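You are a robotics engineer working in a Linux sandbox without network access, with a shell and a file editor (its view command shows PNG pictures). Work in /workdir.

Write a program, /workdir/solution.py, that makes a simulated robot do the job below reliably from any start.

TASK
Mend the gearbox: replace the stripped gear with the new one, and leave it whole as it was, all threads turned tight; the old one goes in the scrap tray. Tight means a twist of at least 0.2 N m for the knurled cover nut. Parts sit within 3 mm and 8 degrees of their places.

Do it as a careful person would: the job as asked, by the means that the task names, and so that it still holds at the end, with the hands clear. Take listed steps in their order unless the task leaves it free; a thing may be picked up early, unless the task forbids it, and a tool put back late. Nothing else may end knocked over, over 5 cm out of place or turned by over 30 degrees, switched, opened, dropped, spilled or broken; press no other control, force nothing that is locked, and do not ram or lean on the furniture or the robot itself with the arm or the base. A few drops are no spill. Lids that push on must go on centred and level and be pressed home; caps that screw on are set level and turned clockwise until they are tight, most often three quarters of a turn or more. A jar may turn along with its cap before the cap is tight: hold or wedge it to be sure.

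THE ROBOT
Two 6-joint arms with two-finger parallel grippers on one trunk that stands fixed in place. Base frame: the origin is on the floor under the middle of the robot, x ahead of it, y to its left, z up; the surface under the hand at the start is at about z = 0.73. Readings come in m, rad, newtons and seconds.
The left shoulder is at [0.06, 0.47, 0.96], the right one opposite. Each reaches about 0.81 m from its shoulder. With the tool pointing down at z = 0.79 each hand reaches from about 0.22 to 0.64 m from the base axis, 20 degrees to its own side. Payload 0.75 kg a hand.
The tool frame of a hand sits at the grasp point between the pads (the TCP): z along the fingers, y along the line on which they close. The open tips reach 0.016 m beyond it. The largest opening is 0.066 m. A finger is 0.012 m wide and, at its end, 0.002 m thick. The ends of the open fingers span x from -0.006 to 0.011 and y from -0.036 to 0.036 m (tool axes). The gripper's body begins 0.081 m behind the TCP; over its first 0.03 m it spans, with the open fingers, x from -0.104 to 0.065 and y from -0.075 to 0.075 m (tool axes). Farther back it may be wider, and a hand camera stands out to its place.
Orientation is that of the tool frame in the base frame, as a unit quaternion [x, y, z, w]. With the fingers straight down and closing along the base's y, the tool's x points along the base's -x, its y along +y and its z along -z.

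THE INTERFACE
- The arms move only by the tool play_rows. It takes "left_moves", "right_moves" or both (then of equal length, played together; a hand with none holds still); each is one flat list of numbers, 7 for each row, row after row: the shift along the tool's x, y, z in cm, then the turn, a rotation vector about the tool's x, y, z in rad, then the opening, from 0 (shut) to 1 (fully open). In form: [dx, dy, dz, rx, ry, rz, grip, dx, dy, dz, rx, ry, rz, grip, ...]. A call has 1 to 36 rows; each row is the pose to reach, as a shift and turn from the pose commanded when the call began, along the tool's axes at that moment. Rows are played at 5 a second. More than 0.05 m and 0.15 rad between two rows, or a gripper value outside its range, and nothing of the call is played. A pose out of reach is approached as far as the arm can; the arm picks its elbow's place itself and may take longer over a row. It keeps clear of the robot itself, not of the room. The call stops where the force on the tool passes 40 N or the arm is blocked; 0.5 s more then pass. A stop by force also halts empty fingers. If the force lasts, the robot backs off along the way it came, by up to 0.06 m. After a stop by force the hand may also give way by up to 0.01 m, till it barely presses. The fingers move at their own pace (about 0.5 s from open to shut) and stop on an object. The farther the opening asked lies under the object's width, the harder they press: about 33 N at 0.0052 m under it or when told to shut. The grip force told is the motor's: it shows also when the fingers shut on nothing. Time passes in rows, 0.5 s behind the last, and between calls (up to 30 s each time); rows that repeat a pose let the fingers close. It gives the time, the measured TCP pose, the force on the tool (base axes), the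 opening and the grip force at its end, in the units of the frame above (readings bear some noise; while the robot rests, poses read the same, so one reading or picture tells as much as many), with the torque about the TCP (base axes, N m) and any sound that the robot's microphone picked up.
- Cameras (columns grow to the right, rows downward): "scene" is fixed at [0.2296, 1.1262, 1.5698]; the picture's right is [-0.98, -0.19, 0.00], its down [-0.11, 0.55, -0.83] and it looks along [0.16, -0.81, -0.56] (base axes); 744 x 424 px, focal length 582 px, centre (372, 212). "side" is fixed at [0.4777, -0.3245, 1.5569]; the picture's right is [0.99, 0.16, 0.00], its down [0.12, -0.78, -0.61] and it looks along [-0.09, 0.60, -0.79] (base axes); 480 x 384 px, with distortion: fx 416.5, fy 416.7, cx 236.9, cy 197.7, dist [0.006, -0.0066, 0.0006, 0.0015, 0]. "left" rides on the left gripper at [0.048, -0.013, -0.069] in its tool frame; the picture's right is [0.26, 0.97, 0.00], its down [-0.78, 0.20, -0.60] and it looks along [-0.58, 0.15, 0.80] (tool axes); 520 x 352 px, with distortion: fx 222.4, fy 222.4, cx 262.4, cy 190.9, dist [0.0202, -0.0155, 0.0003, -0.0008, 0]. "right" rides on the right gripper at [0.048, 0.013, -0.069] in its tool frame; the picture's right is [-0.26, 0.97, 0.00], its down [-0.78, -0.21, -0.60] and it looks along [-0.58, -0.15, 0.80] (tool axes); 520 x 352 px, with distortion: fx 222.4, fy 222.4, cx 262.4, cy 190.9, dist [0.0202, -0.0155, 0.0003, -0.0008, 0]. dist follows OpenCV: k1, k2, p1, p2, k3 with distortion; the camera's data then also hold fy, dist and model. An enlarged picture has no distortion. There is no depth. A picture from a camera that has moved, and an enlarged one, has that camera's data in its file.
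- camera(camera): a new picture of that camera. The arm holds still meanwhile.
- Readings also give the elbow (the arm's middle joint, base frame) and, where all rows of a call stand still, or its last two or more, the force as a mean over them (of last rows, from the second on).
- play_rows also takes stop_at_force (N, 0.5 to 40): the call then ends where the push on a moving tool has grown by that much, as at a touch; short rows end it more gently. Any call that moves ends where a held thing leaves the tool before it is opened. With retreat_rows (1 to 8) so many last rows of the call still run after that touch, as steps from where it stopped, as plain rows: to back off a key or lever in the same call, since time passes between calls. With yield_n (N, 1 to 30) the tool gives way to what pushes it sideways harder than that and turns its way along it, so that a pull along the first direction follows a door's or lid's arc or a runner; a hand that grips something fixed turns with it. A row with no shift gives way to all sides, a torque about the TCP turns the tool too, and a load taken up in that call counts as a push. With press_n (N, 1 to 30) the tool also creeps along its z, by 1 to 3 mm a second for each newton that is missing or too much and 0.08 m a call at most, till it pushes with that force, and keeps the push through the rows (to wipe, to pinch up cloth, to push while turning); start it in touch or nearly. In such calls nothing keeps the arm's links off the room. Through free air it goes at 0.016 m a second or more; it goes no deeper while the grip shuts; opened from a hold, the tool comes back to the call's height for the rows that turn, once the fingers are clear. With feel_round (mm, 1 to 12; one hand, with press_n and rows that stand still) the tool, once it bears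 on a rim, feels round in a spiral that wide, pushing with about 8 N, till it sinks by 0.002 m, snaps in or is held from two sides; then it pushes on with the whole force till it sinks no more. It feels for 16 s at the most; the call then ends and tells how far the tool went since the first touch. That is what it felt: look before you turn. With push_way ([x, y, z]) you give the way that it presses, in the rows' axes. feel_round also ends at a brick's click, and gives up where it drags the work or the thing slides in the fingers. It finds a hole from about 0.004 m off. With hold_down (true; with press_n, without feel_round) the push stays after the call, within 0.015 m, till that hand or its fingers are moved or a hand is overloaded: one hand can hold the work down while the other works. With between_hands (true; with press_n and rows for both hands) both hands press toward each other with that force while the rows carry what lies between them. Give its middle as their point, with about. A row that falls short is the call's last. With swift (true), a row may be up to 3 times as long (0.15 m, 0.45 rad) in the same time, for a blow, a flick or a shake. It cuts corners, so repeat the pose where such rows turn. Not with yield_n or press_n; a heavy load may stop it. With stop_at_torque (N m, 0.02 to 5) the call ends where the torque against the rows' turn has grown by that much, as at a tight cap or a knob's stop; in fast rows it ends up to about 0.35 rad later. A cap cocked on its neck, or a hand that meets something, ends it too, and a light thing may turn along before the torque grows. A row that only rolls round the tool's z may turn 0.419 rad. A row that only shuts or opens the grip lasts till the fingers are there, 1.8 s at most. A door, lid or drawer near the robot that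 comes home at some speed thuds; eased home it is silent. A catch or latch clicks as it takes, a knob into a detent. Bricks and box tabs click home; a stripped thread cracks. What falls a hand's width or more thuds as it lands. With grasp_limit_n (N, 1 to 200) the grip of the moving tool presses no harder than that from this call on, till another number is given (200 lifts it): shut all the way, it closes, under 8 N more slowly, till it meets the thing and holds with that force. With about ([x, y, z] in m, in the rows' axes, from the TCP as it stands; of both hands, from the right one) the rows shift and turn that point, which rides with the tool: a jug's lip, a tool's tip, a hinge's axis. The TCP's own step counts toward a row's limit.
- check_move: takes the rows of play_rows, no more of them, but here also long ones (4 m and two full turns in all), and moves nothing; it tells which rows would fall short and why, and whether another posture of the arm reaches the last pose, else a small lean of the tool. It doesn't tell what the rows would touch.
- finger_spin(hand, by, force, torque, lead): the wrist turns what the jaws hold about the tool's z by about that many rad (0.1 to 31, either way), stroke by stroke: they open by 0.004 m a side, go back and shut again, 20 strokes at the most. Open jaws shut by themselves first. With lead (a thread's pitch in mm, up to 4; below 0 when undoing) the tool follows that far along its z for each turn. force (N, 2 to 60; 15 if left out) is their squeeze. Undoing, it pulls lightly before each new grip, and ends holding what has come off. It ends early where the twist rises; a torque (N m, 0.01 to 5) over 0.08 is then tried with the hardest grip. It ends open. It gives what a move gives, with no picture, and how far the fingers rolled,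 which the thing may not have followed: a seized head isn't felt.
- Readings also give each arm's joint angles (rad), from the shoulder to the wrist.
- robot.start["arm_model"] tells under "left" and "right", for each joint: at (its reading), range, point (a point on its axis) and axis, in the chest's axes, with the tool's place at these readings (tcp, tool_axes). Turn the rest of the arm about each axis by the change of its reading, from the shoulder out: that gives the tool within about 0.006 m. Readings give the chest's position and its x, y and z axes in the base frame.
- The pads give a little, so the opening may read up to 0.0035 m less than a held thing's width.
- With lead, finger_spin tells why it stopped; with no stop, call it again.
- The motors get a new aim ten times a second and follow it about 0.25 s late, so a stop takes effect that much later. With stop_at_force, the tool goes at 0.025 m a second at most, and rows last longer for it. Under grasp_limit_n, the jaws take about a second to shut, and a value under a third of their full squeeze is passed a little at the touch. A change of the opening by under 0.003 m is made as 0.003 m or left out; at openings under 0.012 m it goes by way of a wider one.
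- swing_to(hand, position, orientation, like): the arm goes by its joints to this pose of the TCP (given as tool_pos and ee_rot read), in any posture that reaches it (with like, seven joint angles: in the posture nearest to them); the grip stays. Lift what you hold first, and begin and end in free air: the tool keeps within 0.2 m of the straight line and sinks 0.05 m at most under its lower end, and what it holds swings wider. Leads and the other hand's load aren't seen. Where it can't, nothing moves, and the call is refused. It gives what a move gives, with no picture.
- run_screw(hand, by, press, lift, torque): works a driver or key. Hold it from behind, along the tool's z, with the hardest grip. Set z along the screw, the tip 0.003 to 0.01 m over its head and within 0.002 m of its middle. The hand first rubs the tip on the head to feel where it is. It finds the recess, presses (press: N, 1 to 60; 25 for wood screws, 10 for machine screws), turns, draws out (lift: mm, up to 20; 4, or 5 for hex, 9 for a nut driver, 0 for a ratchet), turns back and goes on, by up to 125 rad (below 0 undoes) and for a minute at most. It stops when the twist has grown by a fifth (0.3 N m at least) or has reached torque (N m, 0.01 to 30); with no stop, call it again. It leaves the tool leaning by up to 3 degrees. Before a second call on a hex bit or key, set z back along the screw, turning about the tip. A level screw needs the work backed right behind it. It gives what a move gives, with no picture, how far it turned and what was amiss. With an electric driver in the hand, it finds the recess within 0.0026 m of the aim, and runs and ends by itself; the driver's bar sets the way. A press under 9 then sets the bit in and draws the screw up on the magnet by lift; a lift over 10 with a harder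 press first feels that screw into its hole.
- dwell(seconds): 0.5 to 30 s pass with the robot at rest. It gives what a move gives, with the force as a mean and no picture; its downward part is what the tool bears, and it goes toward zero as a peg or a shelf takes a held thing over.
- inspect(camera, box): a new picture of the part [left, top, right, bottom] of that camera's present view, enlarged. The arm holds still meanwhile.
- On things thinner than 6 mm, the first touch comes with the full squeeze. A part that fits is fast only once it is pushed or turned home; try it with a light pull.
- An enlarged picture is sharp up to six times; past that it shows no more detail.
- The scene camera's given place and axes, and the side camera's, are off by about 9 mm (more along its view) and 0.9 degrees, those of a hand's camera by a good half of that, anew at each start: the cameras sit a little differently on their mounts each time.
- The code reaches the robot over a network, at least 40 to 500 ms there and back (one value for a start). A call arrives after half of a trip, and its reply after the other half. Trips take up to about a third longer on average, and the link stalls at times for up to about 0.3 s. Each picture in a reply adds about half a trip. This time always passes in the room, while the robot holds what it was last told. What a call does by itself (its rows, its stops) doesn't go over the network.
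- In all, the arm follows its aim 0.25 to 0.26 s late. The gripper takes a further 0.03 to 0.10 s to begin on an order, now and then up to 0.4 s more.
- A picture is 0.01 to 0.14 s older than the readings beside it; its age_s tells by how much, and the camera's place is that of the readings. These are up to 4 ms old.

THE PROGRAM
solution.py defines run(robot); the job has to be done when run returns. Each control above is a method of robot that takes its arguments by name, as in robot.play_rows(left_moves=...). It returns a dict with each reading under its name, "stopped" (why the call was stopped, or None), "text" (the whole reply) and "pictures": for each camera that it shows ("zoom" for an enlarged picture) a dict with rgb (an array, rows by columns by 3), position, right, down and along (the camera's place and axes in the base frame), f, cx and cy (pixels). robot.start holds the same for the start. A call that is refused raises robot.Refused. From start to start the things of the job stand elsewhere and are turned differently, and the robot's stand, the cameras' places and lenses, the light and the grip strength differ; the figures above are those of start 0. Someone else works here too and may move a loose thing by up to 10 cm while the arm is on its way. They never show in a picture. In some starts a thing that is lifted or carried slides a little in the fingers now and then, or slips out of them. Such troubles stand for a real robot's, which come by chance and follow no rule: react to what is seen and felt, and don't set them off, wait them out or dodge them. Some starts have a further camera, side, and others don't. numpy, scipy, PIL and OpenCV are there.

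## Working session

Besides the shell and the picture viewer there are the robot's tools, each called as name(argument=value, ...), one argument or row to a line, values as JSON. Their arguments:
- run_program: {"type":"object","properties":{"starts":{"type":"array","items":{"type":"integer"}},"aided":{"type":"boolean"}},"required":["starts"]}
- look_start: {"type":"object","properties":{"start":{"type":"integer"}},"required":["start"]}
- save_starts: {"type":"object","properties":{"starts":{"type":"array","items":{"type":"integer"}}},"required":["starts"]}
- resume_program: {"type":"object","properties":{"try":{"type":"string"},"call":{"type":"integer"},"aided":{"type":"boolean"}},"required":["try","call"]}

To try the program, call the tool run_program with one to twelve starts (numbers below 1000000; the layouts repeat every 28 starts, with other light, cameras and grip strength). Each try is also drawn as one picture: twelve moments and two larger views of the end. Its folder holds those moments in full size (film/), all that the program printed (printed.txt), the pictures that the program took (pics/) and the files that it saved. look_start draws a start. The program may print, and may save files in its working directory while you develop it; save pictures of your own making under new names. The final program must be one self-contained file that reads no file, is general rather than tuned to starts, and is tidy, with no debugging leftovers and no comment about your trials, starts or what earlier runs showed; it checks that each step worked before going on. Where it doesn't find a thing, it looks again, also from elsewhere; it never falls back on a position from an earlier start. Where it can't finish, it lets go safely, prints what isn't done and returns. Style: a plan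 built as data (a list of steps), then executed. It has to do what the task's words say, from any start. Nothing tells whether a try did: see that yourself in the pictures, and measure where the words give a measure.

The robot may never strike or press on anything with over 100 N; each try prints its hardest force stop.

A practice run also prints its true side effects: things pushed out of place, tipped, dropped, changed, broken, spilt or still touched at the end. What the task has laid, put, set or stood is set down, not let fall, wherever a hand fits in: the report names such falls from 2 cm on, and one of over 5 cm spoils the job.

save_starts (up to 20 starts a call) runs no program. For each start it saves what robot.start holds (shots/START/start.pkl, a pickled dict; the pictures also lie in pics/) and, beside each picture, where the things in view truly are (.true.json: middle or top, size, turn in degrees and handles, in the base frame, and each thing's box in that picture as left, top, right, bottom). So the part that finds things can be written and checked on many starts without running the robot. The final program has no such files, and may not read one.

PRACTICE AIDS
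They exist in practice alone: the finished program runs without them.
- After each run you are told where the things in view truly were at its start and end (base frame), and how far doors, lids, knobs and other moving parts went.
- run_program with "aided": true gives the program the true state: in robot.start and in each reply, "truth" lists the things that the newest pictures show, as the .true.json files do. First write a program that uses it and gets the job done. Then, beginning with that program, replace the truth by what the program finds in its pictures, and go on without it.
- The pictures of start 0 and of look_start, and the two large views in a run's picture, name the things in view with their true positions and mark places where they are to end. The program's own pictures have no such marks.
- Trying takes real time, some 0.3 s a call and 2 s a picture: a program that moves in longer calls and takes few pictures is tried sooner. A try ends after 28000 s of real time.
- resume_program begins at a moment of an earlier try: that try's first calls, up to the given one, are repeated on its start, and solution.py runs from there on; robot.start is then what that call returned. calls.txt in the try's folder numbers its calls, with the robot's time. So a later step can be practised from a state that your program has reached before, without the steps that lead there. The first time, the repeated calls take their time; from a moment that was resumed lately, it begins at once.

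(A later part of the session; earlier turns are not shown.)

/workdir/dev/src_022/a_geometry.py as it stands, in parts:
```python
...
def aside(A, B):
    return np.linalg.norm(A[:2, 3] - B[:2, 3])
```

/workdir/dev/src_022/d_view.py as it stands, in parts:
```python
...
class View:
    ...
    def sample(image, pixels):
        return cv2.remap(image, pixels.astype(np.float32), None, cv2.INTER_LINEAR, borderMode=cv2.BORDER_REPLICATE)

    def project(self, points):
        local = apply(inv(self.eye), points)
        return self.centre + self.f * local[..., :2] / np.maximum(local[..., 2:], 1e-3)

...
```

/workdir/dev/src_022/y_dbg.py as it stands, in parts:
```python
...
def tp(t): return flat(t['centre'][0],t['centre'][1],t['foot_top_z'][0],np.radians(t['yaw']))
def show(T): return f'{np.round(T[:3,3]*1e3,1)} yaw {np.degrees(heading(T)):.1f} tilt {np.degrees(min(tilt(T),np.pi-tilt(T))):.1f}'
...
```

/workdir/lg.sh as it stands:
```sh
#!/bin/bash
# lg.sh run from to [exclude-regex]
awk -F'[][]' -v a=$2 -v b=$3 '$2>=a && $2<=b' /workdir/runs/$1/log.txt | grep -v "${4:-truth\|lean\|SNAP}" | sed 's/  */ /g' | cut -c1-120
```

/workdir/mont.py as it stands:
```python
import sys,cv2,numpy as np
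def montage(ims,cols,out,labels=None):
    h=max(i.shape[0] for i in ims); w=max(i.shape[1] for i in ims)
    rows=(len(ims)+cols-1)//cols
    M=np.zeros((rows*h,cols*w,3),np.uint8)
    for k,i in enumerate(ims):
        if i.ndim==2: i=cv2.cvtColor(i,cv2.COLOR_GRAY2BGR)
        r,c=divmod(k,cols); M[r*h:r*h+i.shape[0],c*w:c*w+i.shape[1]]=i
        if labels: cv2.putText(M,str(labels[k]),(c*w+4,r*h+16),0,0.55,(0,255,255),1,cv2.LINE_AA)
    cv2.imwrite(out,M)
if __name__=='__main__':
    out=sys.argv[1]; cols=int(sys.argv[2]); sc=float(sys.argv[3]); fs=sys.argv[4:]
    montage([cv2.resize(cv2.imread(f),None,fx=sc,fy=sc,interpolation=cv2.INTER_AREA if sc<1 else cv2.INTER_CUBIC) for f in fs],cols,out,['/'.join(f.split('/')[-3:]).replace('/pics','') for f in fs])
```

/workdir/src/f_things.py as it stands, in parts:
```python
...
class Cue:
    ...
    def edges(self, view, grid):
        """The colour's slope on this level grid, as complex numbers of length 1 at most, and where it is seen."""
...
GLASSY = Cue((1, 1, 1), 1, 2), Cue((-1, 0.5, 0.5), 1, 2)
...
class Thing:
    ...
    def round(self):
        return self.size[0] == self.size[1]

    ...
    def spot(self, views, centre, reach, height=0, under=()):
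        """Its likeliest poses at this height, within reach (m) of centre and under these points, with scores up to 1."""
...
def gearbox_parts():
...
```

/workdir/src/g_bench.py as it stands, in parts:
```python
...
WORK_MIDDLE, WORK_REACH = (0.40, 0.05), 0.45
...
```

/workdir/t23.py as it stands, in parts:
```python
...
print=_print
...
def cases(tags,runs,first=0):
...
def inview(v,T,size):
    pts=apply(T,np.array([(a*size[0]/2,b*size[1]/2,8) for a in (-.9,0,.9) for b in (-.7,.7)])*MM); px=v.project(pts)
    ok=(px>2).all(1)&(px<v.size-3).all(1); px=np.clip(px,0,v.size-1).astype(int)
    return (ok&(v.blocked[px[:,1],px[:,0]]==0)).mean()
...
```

View /workdir/v/a.png

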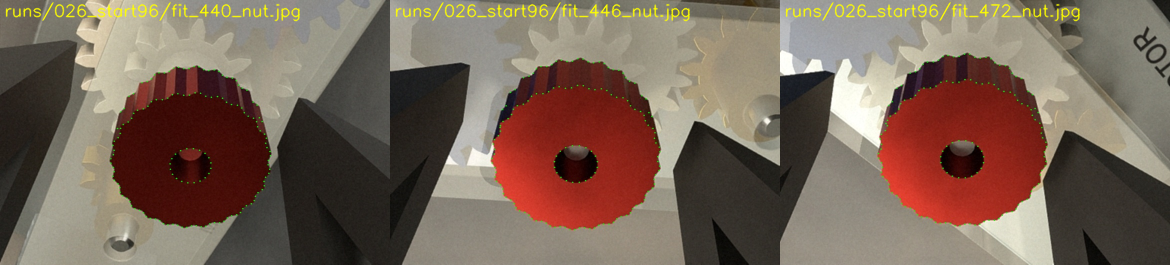

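```bash
cd /workdir && grep "STOP\|GRASP cover\|fit cover" runs/026_start92/log.txt | sed -n '1p;4,5p;8,20p' | cut -c1-100 | grep -i "cover\|STOP board" | tail -8; grep "fit boards" runs/026_start92/log.txt; echo; ./lg.sh 026_start100 150 175 | grep -v "settled\|carry" | head -14; python3 t30.py 'runs/026_start*' | grep start; python3 mont.py v/a.png 2 0.8 $(ls runs/026_start98/fit_3[01]*_wide.jpg | head -2) $(ls runs/026_start98/fit_30*_new.jpg | tail -1) $(ls runs/026_start98/film/* | tail -1)
```

```text
[132] STOP board [384.4 261.7 742. ] yaw 179.4 tilt 0.0
[161]   fit cover q=0.80 [333.7   4.6 827.8] yaw -82.9 tilt 0.8
[161] STOP board [363.6 181.9 742. ] yaw -0.6 tilt 0.0
[192] STOP board [ 299.9 -157.4  742. ] yaw -30.6 tilt 0.0
[308] GRASP cover left [366.2 182.2 759.5] yaw 179.3 tilt 0.0
[312]   fit cover q=0.36 [438.3 185.1 741.5] yaw -1.3 tilt 0.1
[315]   fit cover q=0.20 [216.  260.  741.9] yaw 88.8 tilt 0.7
[316]   fit cover q=0.60 [230.1 -23.6 743.4] yaw 88.6 tilt 0.3
[46]   fit boards q=0.43 [381.6   1.7 742. ] yaw 89.4 tilt 0.0

[151] fit cover q=0.71 [354. -56. 806.2] yaw -139.4 tilt 0.2
[156] closed 37.2 at [ 1.8 0.5 16.8] tiltxy [0.1 0. ]
[159] fit cover q=0.78 [354.5 -55. 829.3] yaw -139.7 tilt 0.3
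[159] grip [ 2.1 -0. 16.2] tiltxy [-0.2 -0.1]
[159] STOP board [ 497. -111. 742.] yaw -93.1 tilt 0.0
[161] !! {'stopped': 'stopped in row 17 (right hand): the held thing left the tool; the commanded pose is now the measur
[161] PRINT Trouble: the right hand stopped: stopped in row 17 (right hand): the held thing left the tool; the commanded
[167] fit wide q=0.00 [0. 0. 0.] yaw 0.0 tilt 0.0
[168] fit cover q=0.77 [ 496.5 -109.1 741.1] yaw 87.6 tilt 1.0
[168] ==== step 6 lay the output gear aside t None
[168] GRASP output gear right [324.6 -77.8 814.4] yaw -49.1 tilt 0.0
[170] fit housing q=0.82 [355.7 -59.4 742.4] yaw -139.6 tilt 1.5
[174] fit output gear q=0.83 [327.7 -80.6 778.9] yaw -147.5 tilt 0.2
026_start100 161 gear cover before ([356.0, -51.0], 97, 0) tool [ 499. -108.  118.] row 17 after ([499.0, -109.0], 0, 0)
026_start95 261 new gear before ([351.0, 11.0], 19, 0) tool [351.  10. 118.] row 8  after ([351.0, 11.0], 0, 0)
026_start98 194 stripped gear before ([341.0, 109.0], 37, 0) tool [342. 106.  83.] row 7  after ([341.0, 109.0], 37, 0)
026_start98 280 new gear before ([456.0, 108.0], 19, 0) tool [454. 100. 114.] row 7  after ([455.0, 109.0], 0, 0)
026_start98 305 new gear before ([376.0, 119.0], 99, 0) tool [366. 116. 134.] row 7  after ([391.0, 132.0], -5, 58)
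```

View /workdir/v/a.png

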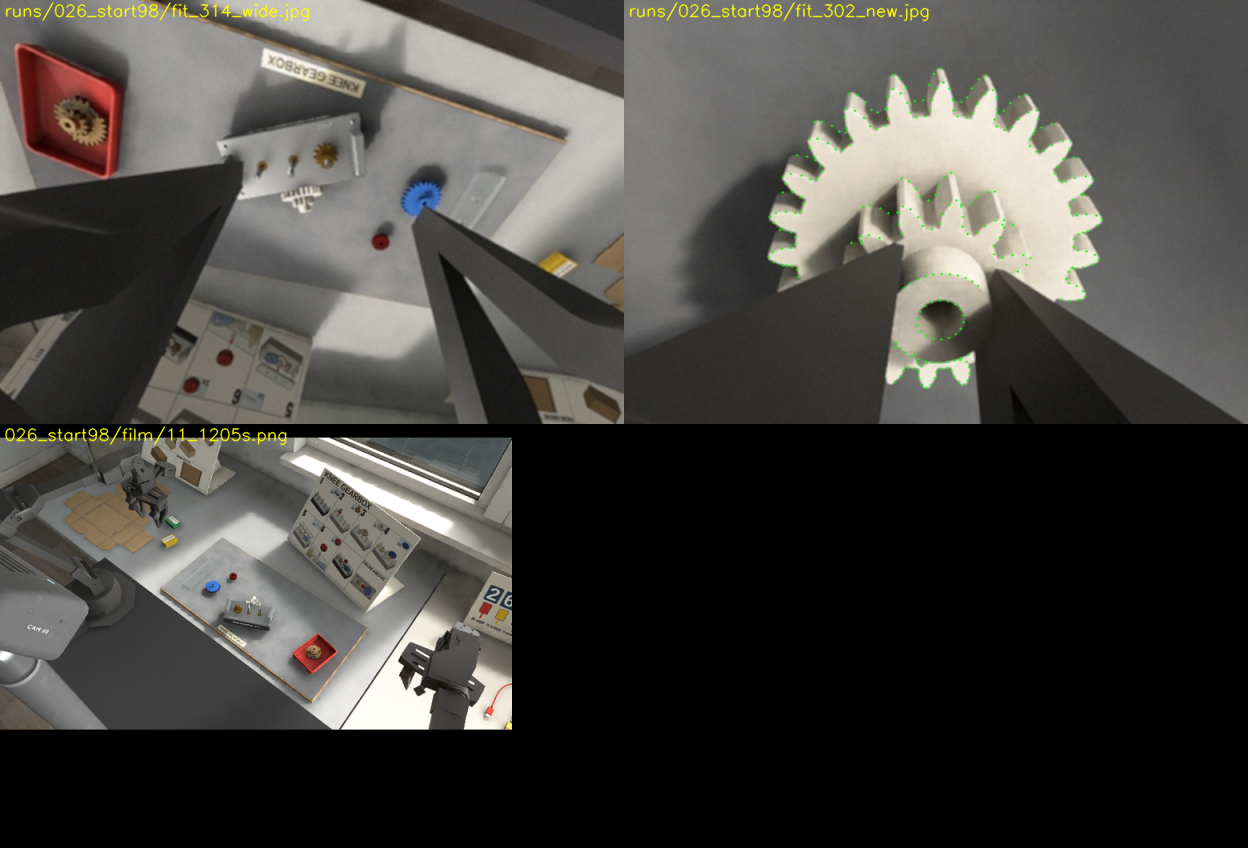

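```bash
cd /workdir && python3 mont.py v/a.png 2 0.8 runs/026_start92/fit_31[2456]*
```

```text
(no output)
```

View /workdir/v/a.png

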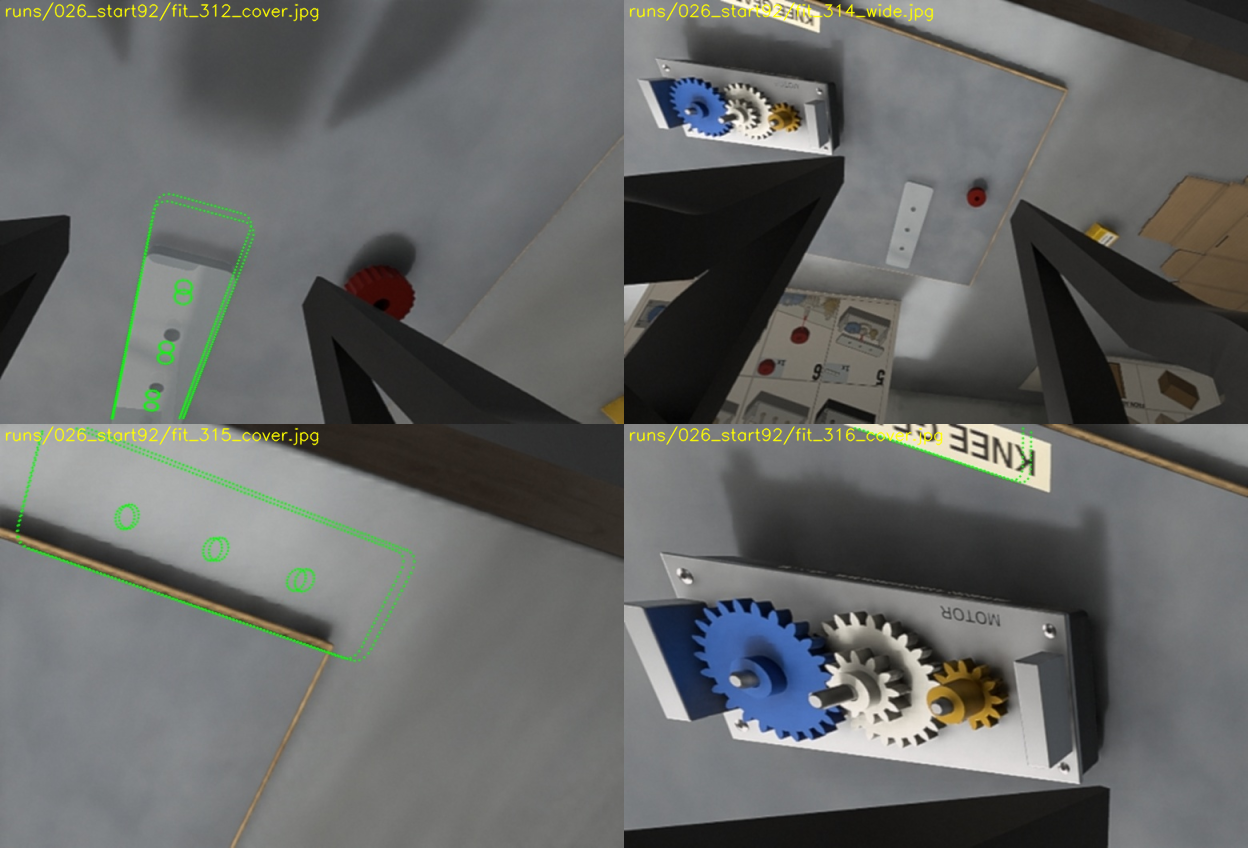

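```bash
cd /workdir && cat > t33.py <<'EOF'
from t23 import *
cov=gearbox_parts()[1]
for run,n,v,tr,f in cases(('wide',),['runs/026_start92'],300):
    G=cov.spot([v],WORK_MIDDLE,WORK_REACH)
    for g,s in G[:10]: print(show(g),round(s,2), round(inview(v,g,cov.size),1))
    print(show(tp(tr['gear cover'])))
    cell=.004; steps=np.arange(-60,61)*cell; xs,ys=np.meshgrid(.42+steps,.15+steps); grid=np.dstack([xs,ys,0*xs+.75])
    ims=[cv2.resize(v.sample(v.rgb,v.project(grid))[:,:,::-1],None,fx=3,fy=3)]
    for c in cov.cues:
        e,seen=c.edges(v,grid); hsv=np.dstack([(np.angle(e)%(2*np.pi))/np.pi*90,0*xs+255,np.abs(e)*255]).astype(np.uint8)
        ims.append(cv2.resize(cv2.cvtColor(hsv,cv2.COLOR_HSV2BGR),None,fx=3,fy=3))
    cv2.imwrite('v/a.png',np.hstack(ims))
EOF
python3 t33.py
```

```text
[204. 286. 742.] yaw 92.7 tilt 0.0 0.53 1.0
[704. 230. 742.] yaw 5.5 tilt 0.0 0.41 1.0
[252.  30. 742.] yaw 87.3 tilt 0.0 0.33 0.8
[748.  58. 742.] yaw 169.1 tilt 0.0 0.31 1.0
[712.   2. 742.] yaw 163.6 tilt 0.0 0.3 1.0
[260. 234. 742.] yaw 87.3 tilt 0.0 0.29 1.0
[708. 282. 742.] yaw 174.5 tilt 0.0 0.28 1.0
[844. -14. 742.] yaw 0.0 tilt 0.0 0.26 1.0
[844.  98. 742.] yaw 169.1 tilt 0.0 0.25 1.0
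[312. 286. 742.] yaw 0.0 tilt 0.0 0.24 0.8
[459. 180. 742.] yaw -3.0 tilt 0.0
```

View /workdir/v/a.png

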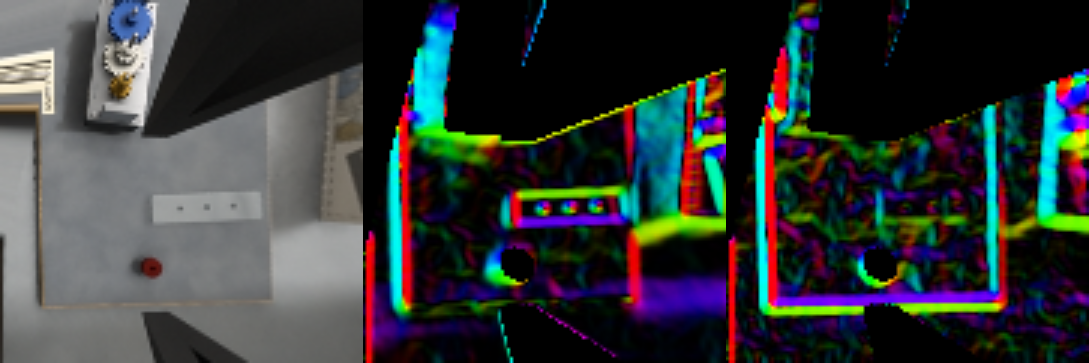

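```bash
cd /workdir && cat > t33.py <<'EOF'
from t23 import *
cov=gearbox_parts()[1]
for run,n,v,tr,f in cases(('wide',),['runs/026_start92'],300):
  T=tp(tr['gear cover'])
  for cues in (GLASSY,GLASSY[:1],GLASSY[1:]):
    cov.cues=cues
    G=cov.spot([v],WORK_MIDDLE,WORK_REACH)
    print([(k,show(g),round(float(s),2)) for k,(g,s) in enumerate(G) if aside(g,T)<.07], round(float(G[-1][1]),2))
EOF
python3 t33.py
```

```text
[(10, '[460. 182. 742.] yaw 0.0 tilt 0.0', 0.23)] 0.2
[(0, '[456. 182. 742.] yaw 0.0 tilt 0.0', 0.62)] 0.15
[] 0.3
```

```bash
cd /workdir && cat t18.py
```

```text
import sys,os,re,glob
src=open('/workdir/solution.py').read()
exec(src)
print=_print
np.set_printoptions(precision=1,suppress=True,linewidth=200)
SPY.append(None)
def aims(run,k,last):
    n,(job,_)=Upk(open(f'/workdir/runs/{run}/snap_{k}.pkl','rb')).load()
    d=pickle.load(open(f'/workdir/runs/{run}/log.pkl','rb')); off=d['offset']
    H={h.side:h for h in job.hands}
    for i in range(n,last):
        name,kw,o,x=d['log'][i-off]
        if name!='play_rows': continue
        s='left' if 'left_moves' in kw else 'right'; h=H[s]
        r=np.array(kw[s+'_moves']).reshape(-1,7)
        h.aim=h.aim@pose(turn(r[-1,3:6]),r[-1,:3]/100); h.note(o)
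        if o['stopped']: h.aim=h.read
        yield i+1,h,len(r),o
if __name__=='__main__':
  for i,h,n,o in aims(sys.argv[1],int(sys.argv[2]),int(sys.argv[4])):
    if i>=int(sys.argv[3]):
        qa=h.solve(h.aim,h.q)
        print(i,n,h.read[:3,3]*1e3,'aim-read',(h.aim-h.read)[:3,3]*1e3,'lag mrad',(qa-h.q)*1e3,'F',o[h.side+'_force'],f'gap {h.gap:.1f}')
```

```bash
cd /workdir && wc -l src/*.py && cat mk.sh && cat src/a_geometry.py src/b_shape.py src/c_parts.py
```

```text
    81 src/a_geometry.py
    92 src/b_shape.py
   127 src/c_parts.py
   136 src/d_view.py
   337 src/e_arm.py
   149 src/f_things.py
   221 src/g_bench.py
   100 src/h_route.py
   374 src/i_job.py
    35 src/x0.py
    89 src/x1.py
    55 src/x2.py
    14 src/x3.py
    54 src/x4.py
    27 src/x5.py
    45 src/x6.py
    23 src/x7.py
    10 src/x8.py
    17 src/x9.py
    62 src/y_dbg.py
    26 src/z_full.py
  2074 total
#!/bin/bash
cd /workdir/src; cat a_geometry.py b_shape.py c_parts.py d_view.py e_arm.py f_things.py g_bench.py h_route.py i_job.py y_dbg.py ${1:-z_full.py} > ../solution.py; python3 -m py_compile ../solution.py
from dataclasses import dataclass
from functools import lru_cache

import cv2
import numpy as np
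from scipy.optimize import least_squares
from scipy.spatial.transform import Rotation

MM = 1e-3
DEG = np.pi / 180
UP = np.array([0.0, 0.0, 1.0])


class Trouble(Exception):
    """A step did not work."""


# ---------------------------------------------------------------- poses (4 x 4 matrices)

def turn(vector):
    return cv2.Rodrigues(np.array(vector, float))[0]


def turn_vector(R):
    return Rotation.from_matrix(R).as_rotvec()


def pose(R=None, p=(0, 0, 0)):
    T = np.eye(4)
    T[:3, 3] = p
    if R is not None:
        T[:3, :3] = R
    return T


def flat(x=0.0, y=0.0, z=0.0, yaw=0.0):
    return pose(turn([0, 0, yaw]), (x, y, z))


def raised(T, mm):
    return flat(z=mm * MM) @ T


def inv(T):
    return pose(T[:3, :3].T, -T[:3, :3].T @ T[:3, 3])


def apply(T, points):
    return np.asarray(points) @ T[:3, :3].T + T[:3, 3]


def down(yaw):
    """Fingers straight down; the hand's camera looks along yaw."""
    return turn([0, 0, yaw]) @ np.diag([-1.0, 1.0, -1.0])


def heading(T):
    return np.arctan2(T[1, 0], T[0, 0])


def tilt(T):
    return np.arccos(np.clip(T[2, 2], -1, 1))


def levelled(T):
    return flat(*T[:3, 3], heading(T))


def wrap(angle, period=2 * np.pi):
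    return (angle + period / 2) % period - period / 2


def apart(A, B):
    """Distance and angle between two poses."""
    return np.linalg.norm(A[:3, 3] - B[:3, 3]), np.linalg.norm(turn_vector(A[:3, :3].T @ B[:3, :3]))


def aside(A, B):
    return np.linalg.norm(A[:2, 3] - B[:2, 3])


# ---------------------------------------------------------------- edge models (built in mm, kept in m)

def circle(radius, centre=(0, 0), count=None):
    angles = np.linspace(0, 2 * np.pi, count or int(np.clip(radius * 6, 16, 48)), endpoint=False)
    return radius * np.c_[np.cos(angles), np.sin(angles)] + centre


def rectangle(a, b, centre=(0, 0), corner=0):
    outline = []
    for k, (i, j) in enumerate(((1, 1), (-1, 1), (-1, -1), (1, -1))):
        angles = (k + np.linspace(0, 1, 5 if corner else 1)) * np.pi / 2
        outline.append(corner * np.c_[np.cos(angles), np.sin(angles)] + (i * (a - corner), j * (b - corner)))
    return np.vstack(outline) + centre


def toothed(count, flank, phase=0.0):
    """A gear's outline; flank lists (radius, half width) from a tooth's root to its tip."""
    radii, widths = np.array(flank, float).T
    angles = np.r_[-widths / radii, (widths / radii)[::-1]]
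    angles = (angles + phase + np.arange(count)[:, None] * 2 * np.pi / count).ravel()
    return np.tile(np.r_[radii, radii[::-1]], count)[:, None] * np.c_[np.cos(angles), np.sin(angles)]


class Shape:
    """Sample points on a thing's edges, and upright solids that can hide them."""

    def __init__(self, period=2 * np.pi):
        self.period = period
        self.edges = np.zeros((0, 10))
        self.posts = np.zeros((0, 4))
        self.solids = []

    @property
    def points(self):
        return self.edges[:, :3]

    @property
    def middle(self):
        return (self.points.min(0) + self.points.max(0)) / 2

    def line(self, a, b, facing=(0, 0, 0), step=1.5, weight=1.0):
        a, b = np.array(a, float), np.array(b, float)
        length = np.linalg.norm(b - a)
        count = max(1, round(length / step))
        points = a + (np.arange(count)[:, None] + 0.5) / count * (b - a)
        rest = [*(b - a) / length, *facing, weight * min(1, length / count)]
        self.edges = np.vstack([self.edges, np.c_[points * MM, np.tile(rest, (count, 1))]])

    def rim(self, outline, z, one_sided=False, **options):
        for a, b in zip(outline, np.roll(outline, -1, 0)):
            dx, dy = (b - a) / np.linalg.norm(b - a)
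            self.line([*a, z], [*b, z], (dy, -dx, 0) if one_sided else (0, 0, 0), **options)

    def solid(self, outline, foot, top):
        low = outline.min(0) - 1
        mask = np.zeros(np.ceil((outline.max(0) + 1 - low) * 5).astype(int)[::-1], np.uint8)
        cv2.fillPoly(mask, [np.round((outline - low) * 80).astype(np.int32)], 1, shift=4)
        self.solids.append((cv2.erode(mask, np.ones((5, 5), np.uint8)) > 0, low * MM, foot * MM, top * MM))

    def prism(self, outline, foot, top, **options):
        self.rim(outline, top, **options)
        self.rim(outline, foot, one_sided=True, **options)
        self.solid(outline, foot, top)

    def post(self, radius, foot, top, centre=(0, 0)):
        """The two sides of an upright cylinder, wherever it is seen from."""
        heights = np.arange(foot + 0.7, top - 0.5, 1.2)
        self.posts = np.vstack([self.posts, [np.array([*centre, z, radius]) * MM for z in heights]])

    def samples(self, eye):
        centres, radii = self.posts[:, :3], self.posts[:, 3:]
        towards = eye[:2] - centres[:, :2]
        bearing = np.arctan2(towards[:, 1], towards[:, 0])
        spread = np.arccos(np.minimum(radii[:, 0] / np.linalg.norm(towards, axis=1), 1))
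        sides = [centres + radii * np.c_[np.cos(a), np.sin(a), 0 * a] for a in (bearing - spread, bearing + spread)]
        sides = np.c_[np.vstack(sides), np.tile([0, 0, 1, 0, 0, 0, 1], (2 * len(radii), 1))]
        return np.vstack([self.edges, sides])

    def hides(self, points, eye):
        hidden, rays = np.zeros(len(points), bool), eye - points
        rise = np.where(np.abs(rays[:, 2]) < 1e-6, 1e-6, rays[:, 2])
        for mask, low, foot, top in self.solids:
            a, b = (foot + 2e-4 - points[:, 2]) / rise, (top - 2e-4 - points[:, 2]) / rise
            enter, leave = np.maximum(np.minimum(a, b), 0.002), np.minimum(np.maximum(a, b), 1)
            k = np.nonzero((leave > enter) & ~hidden)[0]
            along = enter[k, None] + (leave - enter)[k, None] * np.linspace(0, 1, 9)
            cells = np.round((points[k, None, :2] + along[..., None] * rays[k, None, :2] - low) * 5000).astype(int)
            cells = np.clip(cells, 0, np.array(mask.shape[::-1]) - 1)
            hidden[k] = mask[cells[..., 1], cells[..., 0]].any(1)
        return hidden


# ---------------------------------------------------------------- the parts (mm, from each one's foot)

BOARD_Z, TRAY_FLOOR = 0.742, 4
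SHAFT_X, SIDE_TIP, MIDDLE_TIP = 36.15, 70.4, 82.4
TEETH_TOP, NUT_HOME, PITCH = 45, 72, 1.0
PAD = np.array([2.5, 0, 11]) * MM
WHEEL_FLANK = [(21.62, 1.57), (23, 1.6), (24.3, 1.24), (25.82, 0.44)]
PINION_FLANK = [(9.6, 1.55), (11, 1.56), (12.3, 1.21), (13.74, 0.42)]
FINGER_HULLS = [
    [(8.1, 0, 16.5), (-1.7, 0, 16.1), (8.1, 1.6, 16.5), (-1.7, 1.6, 16.1),
     (19, 6, -40), (19, 27, -40), (-25, 6.5, -50), (-25, 30, -50)],
    [(19, 5.5, -40), (19, 30, -40), (25, 7, -46), (25, 33, -46), (29, 7, -52), (29, 35, -52),
     (29, 7.5, -59), (29, 37, -59), (22, 8, -62), (22, 37, -62), (-20, 7, -52), (-20, 33, -52)]]


def finger_shape(gap):
    shape = Shape()
    for side in (-1, 1):
        for a, b, weight in (((8.1, 0.06, 16.45), (-1.7, -0.06, 16.1), 2),
                             ((8.1, 0.06, 16.45), (8.1, 1.63, 16.45), 2),
                             ((-1.7, -0.06, 16.1), (-17.8, 4.43, -28.63), 2),
                             ((8.1, 1.63, 16.45), (15.9, 18.9, -22.31), 2),
                             ((8.1, 0.06, 16.45), (14.3, 3.55, -15.85), 0.6),
                             ((1.9, 1.85, -1.4), (-8.4, 4.73, -30.3), 1),
                             ((1.9, 1.85, -1.4), (6.03, 4.16, -23.08), 1)):
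            ends = (np.array([a, b]) + (0, gap / 2, 0)) * (1, side, 1)
            shape.line(*ends, step=0.7, weight=weight)
    return shape


def hub(shape, foot, top, centre=(0, 0)):
    shape.rim(circle(7.05, centre), top)
    shape.post(7.05, foot, top, centre)
    shape.solid(circle(7.05, centre), foot, top)


@lru_cache(None)
def housing_shape(mounted):
    """The housing, with those parts on it that are named in mounted."""
    shape = Shape()
    shape.rim(rectangle(76, 35), 36)
    for side in (-1, 1):
        wall = rectangle(4.6, 19.85, (side * 69.6, 0))
        shape.prism(wall, 36, 63.6)
        for corner in wall:
            shape.line([*corner, 37], [*corner, 63])
    hub(shape, 46, 63.1, (-SHAFT_X, 0))
    shape.solid(circle(13.7, (-SHAFT_X, 0)), 37, 45)
    for name, x, wheel in (('middle', 0, 37), ('output', SHAFT_X, 46.5)):
        if name in mounted:
            shape.solid(circle(25, (x, 0)), wheel, wheel + 8)
            hub(shape, 56, 63, (x, 0))
        else:
            shape.rim(circle(6, (x, 0)), 37)
            shape.post(3, 38, 64, (x, 0))
    if 'cover' in mounted:
        shape.rim(rectangle(74.1, 19, corner=5), 72)
        shape.rim(rectangle(74.1, 19, corner=5), 64, one_sided=True)
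        for side in (-1, 1):
            shape.rim(circle(3.6, (side * SHAFT_X, 0)), 72)
    else:
        for x, top in ((-SHAFT_X, SIDE_TIP), (0, MIDDLE_TIP), (SHAFT_X, SIDE_TIP)):
            shape.rim(circle(1.92, (x, 0)), top)
            shape.post(3, 64, top - 1.5, (x, 0))
            shape.solid(circle(3, (x, 0)), 36, top - 1.2)
    if 'nut' in mounted:
        shape.solid(circle(13), 77, 92)
    return shape


@lru_cache(None)
def nut_shape():
    shape = Shape(15 * DEG)
    shape.prism(circle(1, count=48) * np.tile([13, 12.3], 24)[:, None], 5, 15, step=0.85)
    shape.rim(circle(3.35), 15)
    return shape


@lru_cache(None)
def motor_pinion_shape():
    shape = Shape(30 * DEG)
    shape.prism(toothed(12, PINION_FLANK), 0, 8)
    hub(shape, 8, 26)
    shape.solid(circle(3), 26, 33)
    return shape


@lru_cache(None)
def cover_shape():
    """Its ends count most: they alone tell one of its holes from the next."""
    shape = Shape(np.pi)
    for z, weight in ((8, 1), (0, 0.5)):
        shape.rim(rectangle(74.1, 19, corner=5), z, weight=weight / 2)
        for x in (-SHAFT_X, 0, SHAFT_X):
            shape.rim(circle(3.6, (x, 0)), z, weight=weight * 1.4)
    shape.edges[np.abs(shape.points[:, 0]) > 70 * MM, 9] *= 3
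    return shape


@lru_cache(None)
def tray_shape():
    """Only its silhouette: the rim on the far side and the foot on the near side."""
    shape = Shape(np.pi)
    shape.rim(rectangle(42, 54.5, corner=8)[::-1], 21, one_sided=True)
    shape.rim(rectangle(40, 52.5, corner=8), 0.5, one_sided=True)
    return shape


@lru_cache(None)
def middle_gear_shape():
    shape = Shape(30 * DEG)
    shape.prism(toothed(24, WHEEL_FLANK), 0, 8)
    shape.prism(toothed(12, PINION_FLANK, 7.5 * DEG), 8, 18)
    hub(shape, 18, 26)
    shape.rim(circle(3.15), 26)
    return shape


@lru_cache(None)
def output_gear_shape():
    shape = Shape(15 * DEG)
    shape.prism(toothed(24, WHEEL_FLANK), 9.6, 17.45)
    hub(shape, 17.5, 26)
    shape.rim(circle(3.15), 26)
    return shape
```

```bash
cd /workdir && cat src/d_view.py src/f_things.py
```

```text
# ---------------------------------------------------------------- fitting edge models to a picture

def camera_pose(picture):
    axes = np.c_[picture['right'], picture['down'], picture['along']]
    return pose(Rotation.from_matrix(axes).as_matrix(), picture['position'])


class View:
    """A picture without distortion, taken from the pose eye."""

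    def __init__(self, picture, eye):
        self.rgb, self.eye, self.f = picture['rgb'], eye, picture['f']
        self.centre = np.array([picture['cx'], picture['cy']]) - 0.5
        self.size = np.array(self.rgb.shape[1::-1])
        self.blocked = np.zeros(self.rgb.shape[:2], np.uint8)
        self.trace(np.sqrt(self.rgb.astype(np.float32) + 12) * 20)

    def tint(self, colour):
        return np.log(self.rgb + np.float32(20)) @ np.float32(colour)

    def trace_only(self, colour):
        """Keep only the outlines of what has this colour."""
        self.trace(np.dstack([40 * np.clip(self.tint(colour), 0.25, 0.6)] * 3))

    def trace(self, image):
        self.image = cv2.GaussianBlur(image, (0, 0), 0.8)
        smooth = cv2.GaussianBlur(self.image, (0, 0), 0.8)
        gx, gy = cv2.Sobel(smooth, cv2.CV_32F, 1, 0) / 8, cv2.Sobel(smooth, cv2.CV_32F, 0, 1) / 8
        a, b = (gx * gx - gy * gy).mean(2), (2 * gx * gy).mean(2)
        slope, way = np.sqrt(np.hypot(a, b)), np.arctan2(b, a) / 2
        grid = np.dstack(np.meshgrid(*map(np.arange, self.size)))
        beside = [self.sample(slope, grid + k * np.dstack([np.cos(way), np.sin(way)])) for k in (-1, 1)]
        self.noise = max(0.25, float(np.median(slope)))
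        ridge = (slope >= np.maximum(*beside)) * np.clip((slope / self.noise - 1.5) / 4, 0, 1)
        self.ridges = np.dstack([ridge * np.cos(2 * way), ridge * np.sin(2 * way)]).astype(np.float32)

    @staticmethod
    def sample(image, pixels):
        return cv2.remap(image, pixels.astype(np.float32), None, cv2.INTER_LINEAR, borderMode=cv2.BORDER_REPLICATE)

    def project(self, points):
        local = apply(inv(self.eye), points)
        return self.centre + self.f * local[..., :2] / np.maximum(local[..., 2:], 1e-3)

    def on_plane(self, pixel, z):
        ray = self.eye[:3, :3] @ np.r_[pixel - self.centre, self.f]
        return self.eye[:3, 3] + ray * (z - self.eye[2, 3]) / ray[2]

    def block(self, points, margin=7):
        """Leave out the part of the picture that lies within the outline of these points."""
        outline = cv2.convexHull(np.clip(self.project(points), -3e3, 3e3).astype(np.int32))
        cv2.fillConvexPoly(self.blocked, outline, 1)
        cv2.polylines(self.blocked, [outline], True, 1, margin)

    def shown(self, shape, T):
        """The edge samples in sight: points, pixels, normals in the picture, pixels per metre, weights."""
        eye = apply(inv(T), self.eye[:3, 3])
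        edges = shape.samples(eye)
        rays = eye - edges[:, :3]
        rays /= np.linalg.norm(rays, axis=1)[:, None]
        local = apply(inv(self.eye) @ T, edges[:, :3])
        pixels = self.project(apply(T, edges[:, :3]))
        good = (local[:, 2] > 0.02) & (pixels > 3).all(1) & (pixels < self.size - 4).all(1)
        good &= ~edges[:, 6:9].any(1) | ((edges[:, 6:9] * rays).sum(1) > 0.08)
        good &= np.abs((edges[:, 3:6] * rays).sum(1)) < 0.985
        k = np.nonzero(good)[0]
        k = k[self.blocked[pixels[k, 1].astype(int), pixels[k, 0].astype(int)] == 0]
        k = k[~shape.hides(edges[k, :3], eye)]
        local, ways = local[k], edges[k, 3:6] @ (self.eye[:3, :3].T @ T[:3, :3]).T
        tangents = ways[:, :2] * local[:, 2:] - local[:, :2] * ways[:, 2:]
        normals = tangents[:, ::-1] * (-1, 1) / (np.linalg.norm(tangents, axis=1)[:, None] + 1e-12)
        gains = np.c_[normals, -(normals * local[:, :2]).sum(1) / local[:, 2]] * self.f / local[:, 2:]
        return apply(T, edges[k, :3]), pixels[k], normals, gains @ self.eye[:3, :3].T, edges[k, 9]

    def seek(self, pixels, normals, reach):
        """How far along its normal each sample's edge lies in the picture, and how clear it is."""
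        steps = np.arange(-reach - 1.5, reach + 1.6, 0.5)
        tangents = normals[:, ::-1] * (1, -1)
        lanes = [self.sample(self.image, (pixels + k * tangents)[:, None] + steps[:, None] * normals[:, None])
                 for k in (-1, 0, 1)]
        profile = sum(lanes) / 3
        across = np.sqrt(((profile[:, 2:] - profile[:, :-2]) ** 2).mean(2))
        along = np.sqrt(((lanes[2] - lanes[0])[:, 2:-2] ** 2).mean(2)) / 2
        a, b, c = across[:, :-2], across[:, 1:-1], across[:, 2:]
        peak = (b >= a) & (b > c) & (along < 0.7 * b)
        offsets = np.where(peak, steps[2:-2] + 0.25 * (a - c) / np.minimum(a - 2 * b + c, -1e-6), 0)
        clarity = peak * np.clip((b / self.noise - 1.5) / 5, 0, 1)
        merit = clarity * np.sqrt(b / (b.max(1, keepdims=True) + 1e-6)) * np.exp(-0.5 * (offsets / (0.6 * reach)) ** 2)
        best = np.arange(len(pixels)), merit.argmax(1)
        return offsets[best], clarity[best]

    def refine(self, shape, T, doubt, reaches=(7, 5, 4, 3, 2, 2)):
        """The pose near T that fits best, and the share of its edges that the picture bears out.

        doubt is how far T may be off: sideways, in height, in tilt and in yaw.
        """
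        prior, stiffness = T, np.diag(np.array(doubt, float)[[0, 0, 1, 2, 2, 3]] ** -2)
        for reach in reaches:
            points, pixels, normals, gains, weights = self.shown(shape, T)
            if weights.sum() < 20:
                return T, 0.0
            offsets, clarity = self.seek(pixels, normals, reach)
            middle = apply(T, shape.middle)
            J = np.c_[gains, np.cross(points - middle, gains)]
            back = np.r_[apply(prior, shape.middle) - middle, turn_vector(prior[:3, :3] @ T[:3, :3].T)]
            x = np.zeros(6)
            for k in range(6):
                w = 0.3 * weights * clarity / (1 + ((offsets - J @ x) / max(0.5, reach / (2 + k))) ** 2)
                x = np.linalg.solve(J.T @ (w[:, None] * J) + stiffness, J.T @ (w * offsets) + stiffness @ back)
            R = turn(x[3:])
            T = pose(R, middle - R @ middle + x[:3]) @ T
        return T, float(np.average(clarity * np.exp(-0.5 * (offsets - J @ x) ** 2), weights=weights))

    def locate(self, shape, guesses, reach, doubt, keep=6):
        """Slide each guess about on its level by up to reach (m) and refine those that match best."""
        pixel = np.linalg.norm(apply(guesses[0], shape.middle) - self.eye[:3, 3]) / self.f
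        step = max(2 * pixel, reach / 25)
        steps = np.arange(-int(reach / step) - 1, int(reach / step) + 2) * step
        shifts = np.array([(x, y, 0) for x in steps for y in steps])
        ridges = cv2.GaussianBlur(self.ridges * (self.blocked == 0)[..., None], (0, 0), step / pixel)
        matches = []
        for T in guesses:
            points, _, normals, _, weights = self.shown(shape, T)
            if weights.sum() < 20:
                continue
            k = slice(None, None, 1 + len(points) // 250)
            doubled = np.c_[normals[:, 0] ** 2 - normals[:, 1] ** 2, 2 * normals.prod(1)] * weights[:, None]
            scores = np.tensordot(self.sample(ridges, self.project(points[k] + shifts[:, None])), doubled[k])
            peaks = np.nonzero(scores >= cv2.dilate(scores.reshape(len(steps), -1), np.ones((5, 5))).ravel())[0]
            matches += [(scores[i] / weights[k].sum(), flat(*shifts[i]) @ T)
                        for i in peaks[np.argsort(-scores[peaks])[:2]]]
        matches.sort(key=lambda match: -match[0])
        fits = [self.refine(shape, T, doubt) for T in [guesses[0]] + [T for _, T in matches[:keep]]]
        return max(fits, key=lambda fit: fit[1])


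# ---------------------------------------------------------------- the things, and how they are spotted from afar

TILTS = np.array([0, 10, -10, 20, -20, 28, -28, 36, -36]) * DEG


@dataclass
class Cue:
    """An outline with more of a colour inside than outside; with power 2, also the other way round.

    A slope of that colour counts where it is more than grain times the usual one.
    """
    colour: tuple
    power: int = 1
    grain: float = 5

    def edges(self, view, grid):
        """The colour's slope on this level grid, as complex numbers of length 1 at most, and where it is seen."""
        pixels = view.project(grid)
        seen = (pixels > 2).all(2) & (pixels < view.size - 3).all(2) & (view.sample(view.blocked, pixels) == 0)
        tint = cv2.GaussianBlur(view.tint(self.colour), (0, 0), 0.8)
        tint = cv2.GaussianBlur(view.sample(tint, pixels), (0, 0), 0.8)
        slope = (cv2.Sobel(tint, cv2.CV_32F, 1, 0) + 1j * cv2.Sobel(tint, cv2.CV_32F, 0, 1)) / 8
        grain = self.grain * max(8e-4, np.median(np.abs(slope[seen]))) if seen.any() else 1
        strength = np.abs(slope) ** 2 / (np.abs(slope) ** 2 + grain ** 2)
        return seen * strength * np.exp(1j * self.power * np.angle(slope)), seen

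    def field(self, views, grid):
        """The mean of its edges in these views, as a picture with two channels."""
        edges, seen = zip(*(self.edges(view, grid) for view in views))
        mean = sum(edges) / np.maximum(sum(seen), 1)
        return cv2.GaussianBlur(np.dstack([mean.real, mean.imag]).astype(np.float32), (0, 0), 1.2)

    def stencil(self, points, normals, pad):
        """What its field is like round an outline, whose points (in cells) and normals are complex numbers."""
        stencil, inward = np.zeros((2 * pad + 1, 2 * pad + 1, 2), np.float32), (-normals) ** self.power / len(points)
        cells = np.round(np.c_[points.imag, points.real]).astype(int) + pad
        np.add.at(stencil, tuple(cells.T), np.c_[inward.real, inward.imag])
        return stencil


RED, BLUE, TAN, LIGHT = Cue((1, -0.5, -0.5)), Cue((-1, 0, 1)), Cue((1, 0, -1)), Cue((0.2, 0.2, 0.2))
CONTRAST, TAN_RIM, FAINTLY_DARK = Cue(LIGHT.colour, 2), Cue(TAN.colour, 2, 2), Cue((-1, -1, -1), 1, 2)
GLASSY = Cue((1, 1, 1), 1, 2), Cue((-1, 0.5, 0.5), 1, 2)


@dataclass(eq=False)
class Thing:
    """Sizes are in mm. Its outline, at the height level, stands out by its cues.

    From afar it has to score more than faint, and a fit of its shape more than enough. With silhouette, the shape
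    is only the outline of the first cue's colour. It also fits fairly well when shifted lengthwise by a lookalike.
    """
    name: str
    size: tuple
    level: float = 0
    cues: tuple = ()
    shape: Shape = None
    silhouette: bool = False
    faint: float = 0.25
    enough: float = 0.45
    lookalikes: tuple = ()
    pose: np.ndarray = None

    @property
    def round(self):
        return self.size[0] == self.size[1]

    @property
    def turns(self):
        """The turns about its axis that a fit starts from."""
        if self.round:
            return wrap(np.arange(0, self.shape.period - 1e-6, 3 * DEG), self.shape.period)
        return wrap(np.arange(0, 180, 6) * DEG, np.pi) if self.silhouette else np.array([0, -4, 4, -8, 8, -12, 12]) * DEG

    def distance(self, points):
        """How far these points lie from it."""
        local, half = apply(inv(self.pose), points), np.array(self.size) * MM / 2
        beyond = np.maximum(np.abs(local - (0, 0, half[2])) - half, 0)
        if self.round:
            return np.hypot(np.maximum(np.hypot(local[..., 0], local[..., 1]) - half[0], 0), beyond[..., 2])
        return np.linalg.norm(beyond, axis=-1)

    def spot(self, views, centre, reach, height=0, under=()):
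        """Its likeliest poses at this height, within reach (m) of centre and under these points, with scores up to 1."""
        cell = np.clip(self.size[0] / 20, 1.5, 4) * MM
        pad = int(np.hypot(*self.size[:2]) / 2 * MM / cell) + 2
        steps = np.arange(-int(reach / cell) - pad, int(reach / cell) + pad + 1) * cell
        xs, ys = np.meshgrid(centre[0] + steps, centre[1] + steps)
        grid = np.dstack([xs, ys, 0 * xs + BOARD_Z + (height + self.level) * MM])
        fields = [cue.field(views, grid) for cue in self.cues]
        rim, (a, b) = Shape(), np.array(self.size[:2]) / 2
        rim.rim(circle(a - 1) if self.round else rectangle(a, b), 0, one_sided=True, step=1)
        yaws, scores = [0] if self.round else np.linspace(0, np.pi, int(1.6 * pad), endpoint=False), []
        for yaw in yaws:
            points, normals = (rim.edges[:, k:k + 2] @ (1, 1j) * np.exp(1j * yaw) for k in (0, 6))
            score = np.mean([cv2.matchTemplate(field, cue.stencil(points / cell, normals, pad), cv2.TM_CCORR)
                             for cue, field in zip(self.cues, fields)], 0)
            for x, y, _ in under:
                local = (xs - x + 1j * (ys - y))[pad:-pad, pad:-pad] * np.exp(-1j * yaw) / MM
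                score *= (np.abs(local.real) < a - 20) & (np.abs(local.imag) < b - 20)
            scores.append(score)
        best, which = np.max(scores, 0), np.argmax(scores, 0)
        peaks = sorted(np.argwhere(best >= cv2.dilate(best, np.ones((pad, pad)))), key=lambda at: -best[tuple(at)])
        return [(flat(xs[0, j + pad], ys[i + pad, 0], BOARD_Z + height * MM, yaws[which[i, j]]), best[i, j])
                for i, j in peaks[:20]]


@dataclass(eq=False)
class Part(Thing):
    """A part of the gearbox. It is held at the height hold, where it is width wide, with the force squeeze.

    On the housing it sits at shaft, with its foot at the height seat; on its way down it may catch at the gates.
    Its place is 'seat', 'shaft' (on it, but not home), 'board', 'tray', 'hand', or None while that is not known.
    """
    slot: str = 'middle'
    hold: float = 24.4
    width: float = 14
    squeeze: float = 12
    shaft: float = 0
    seat: float = 37
    gates: tuple = (MIDDLE_TIP, TEETH_TOP)
    clear: bool = False
    place: str = 'seat'
    grip: np.ndarray = None

    @property
    def spins(self):
        """The turns about its axis that make no difference to where it is."""
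        return np.array([flat(yaw=a) for a in (np.arange(12) * 30 * DEG if self.round else [0])])

    @property
    def grasps(self):
        """The poses of the tool that hold it, in its own frame."""
        return np.array([pose(down(yaw) @ turn([0, a, 0]), (self.hold + 5 * abs(np.sin(a))) * MM * UP) @ flat(*-PAD)
                         for a in TILTS for yaw in ([0] if self.round else [0, np.pi])])


def gearbox_parts():
    gear = dict(size=(51, 51, 26), level=8)
    return [Part('nut', (26, 26, 15), 15, (RED,), nut_shape(),
                 slot='nut', hold=10.5, width=26, squeeze=HARDEST, seat=78, gates=(MIDDLE_TIP,)),
            Part('cover', (148, 38, 8), 8, GLASSY, cover_shape(), faint=0.12, enough=0.42,
                 lookalikes=(-SHAFT_X, SHAFT_X), slot='cover', hold=6.5, width=38, seat=64, gates=(MIDDLE_TIP, SIDE_TIP), clear=True),
            Part('output gear', (51, 51, 26), 17.5, (BLUE,), output_gear_shape(),
                 slot='output', shaft=SHAFT_X, gates=(SIDE_TIP, TEETH_TOP)),
            Part('stripped gear', **gear, cues=(TAN,), shape=middle_gear_shape(), enough=0.38),
            Part('new gear', **gear, cues=(LIGHT,), shape=middle_gear_shape(), place='board')]
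```

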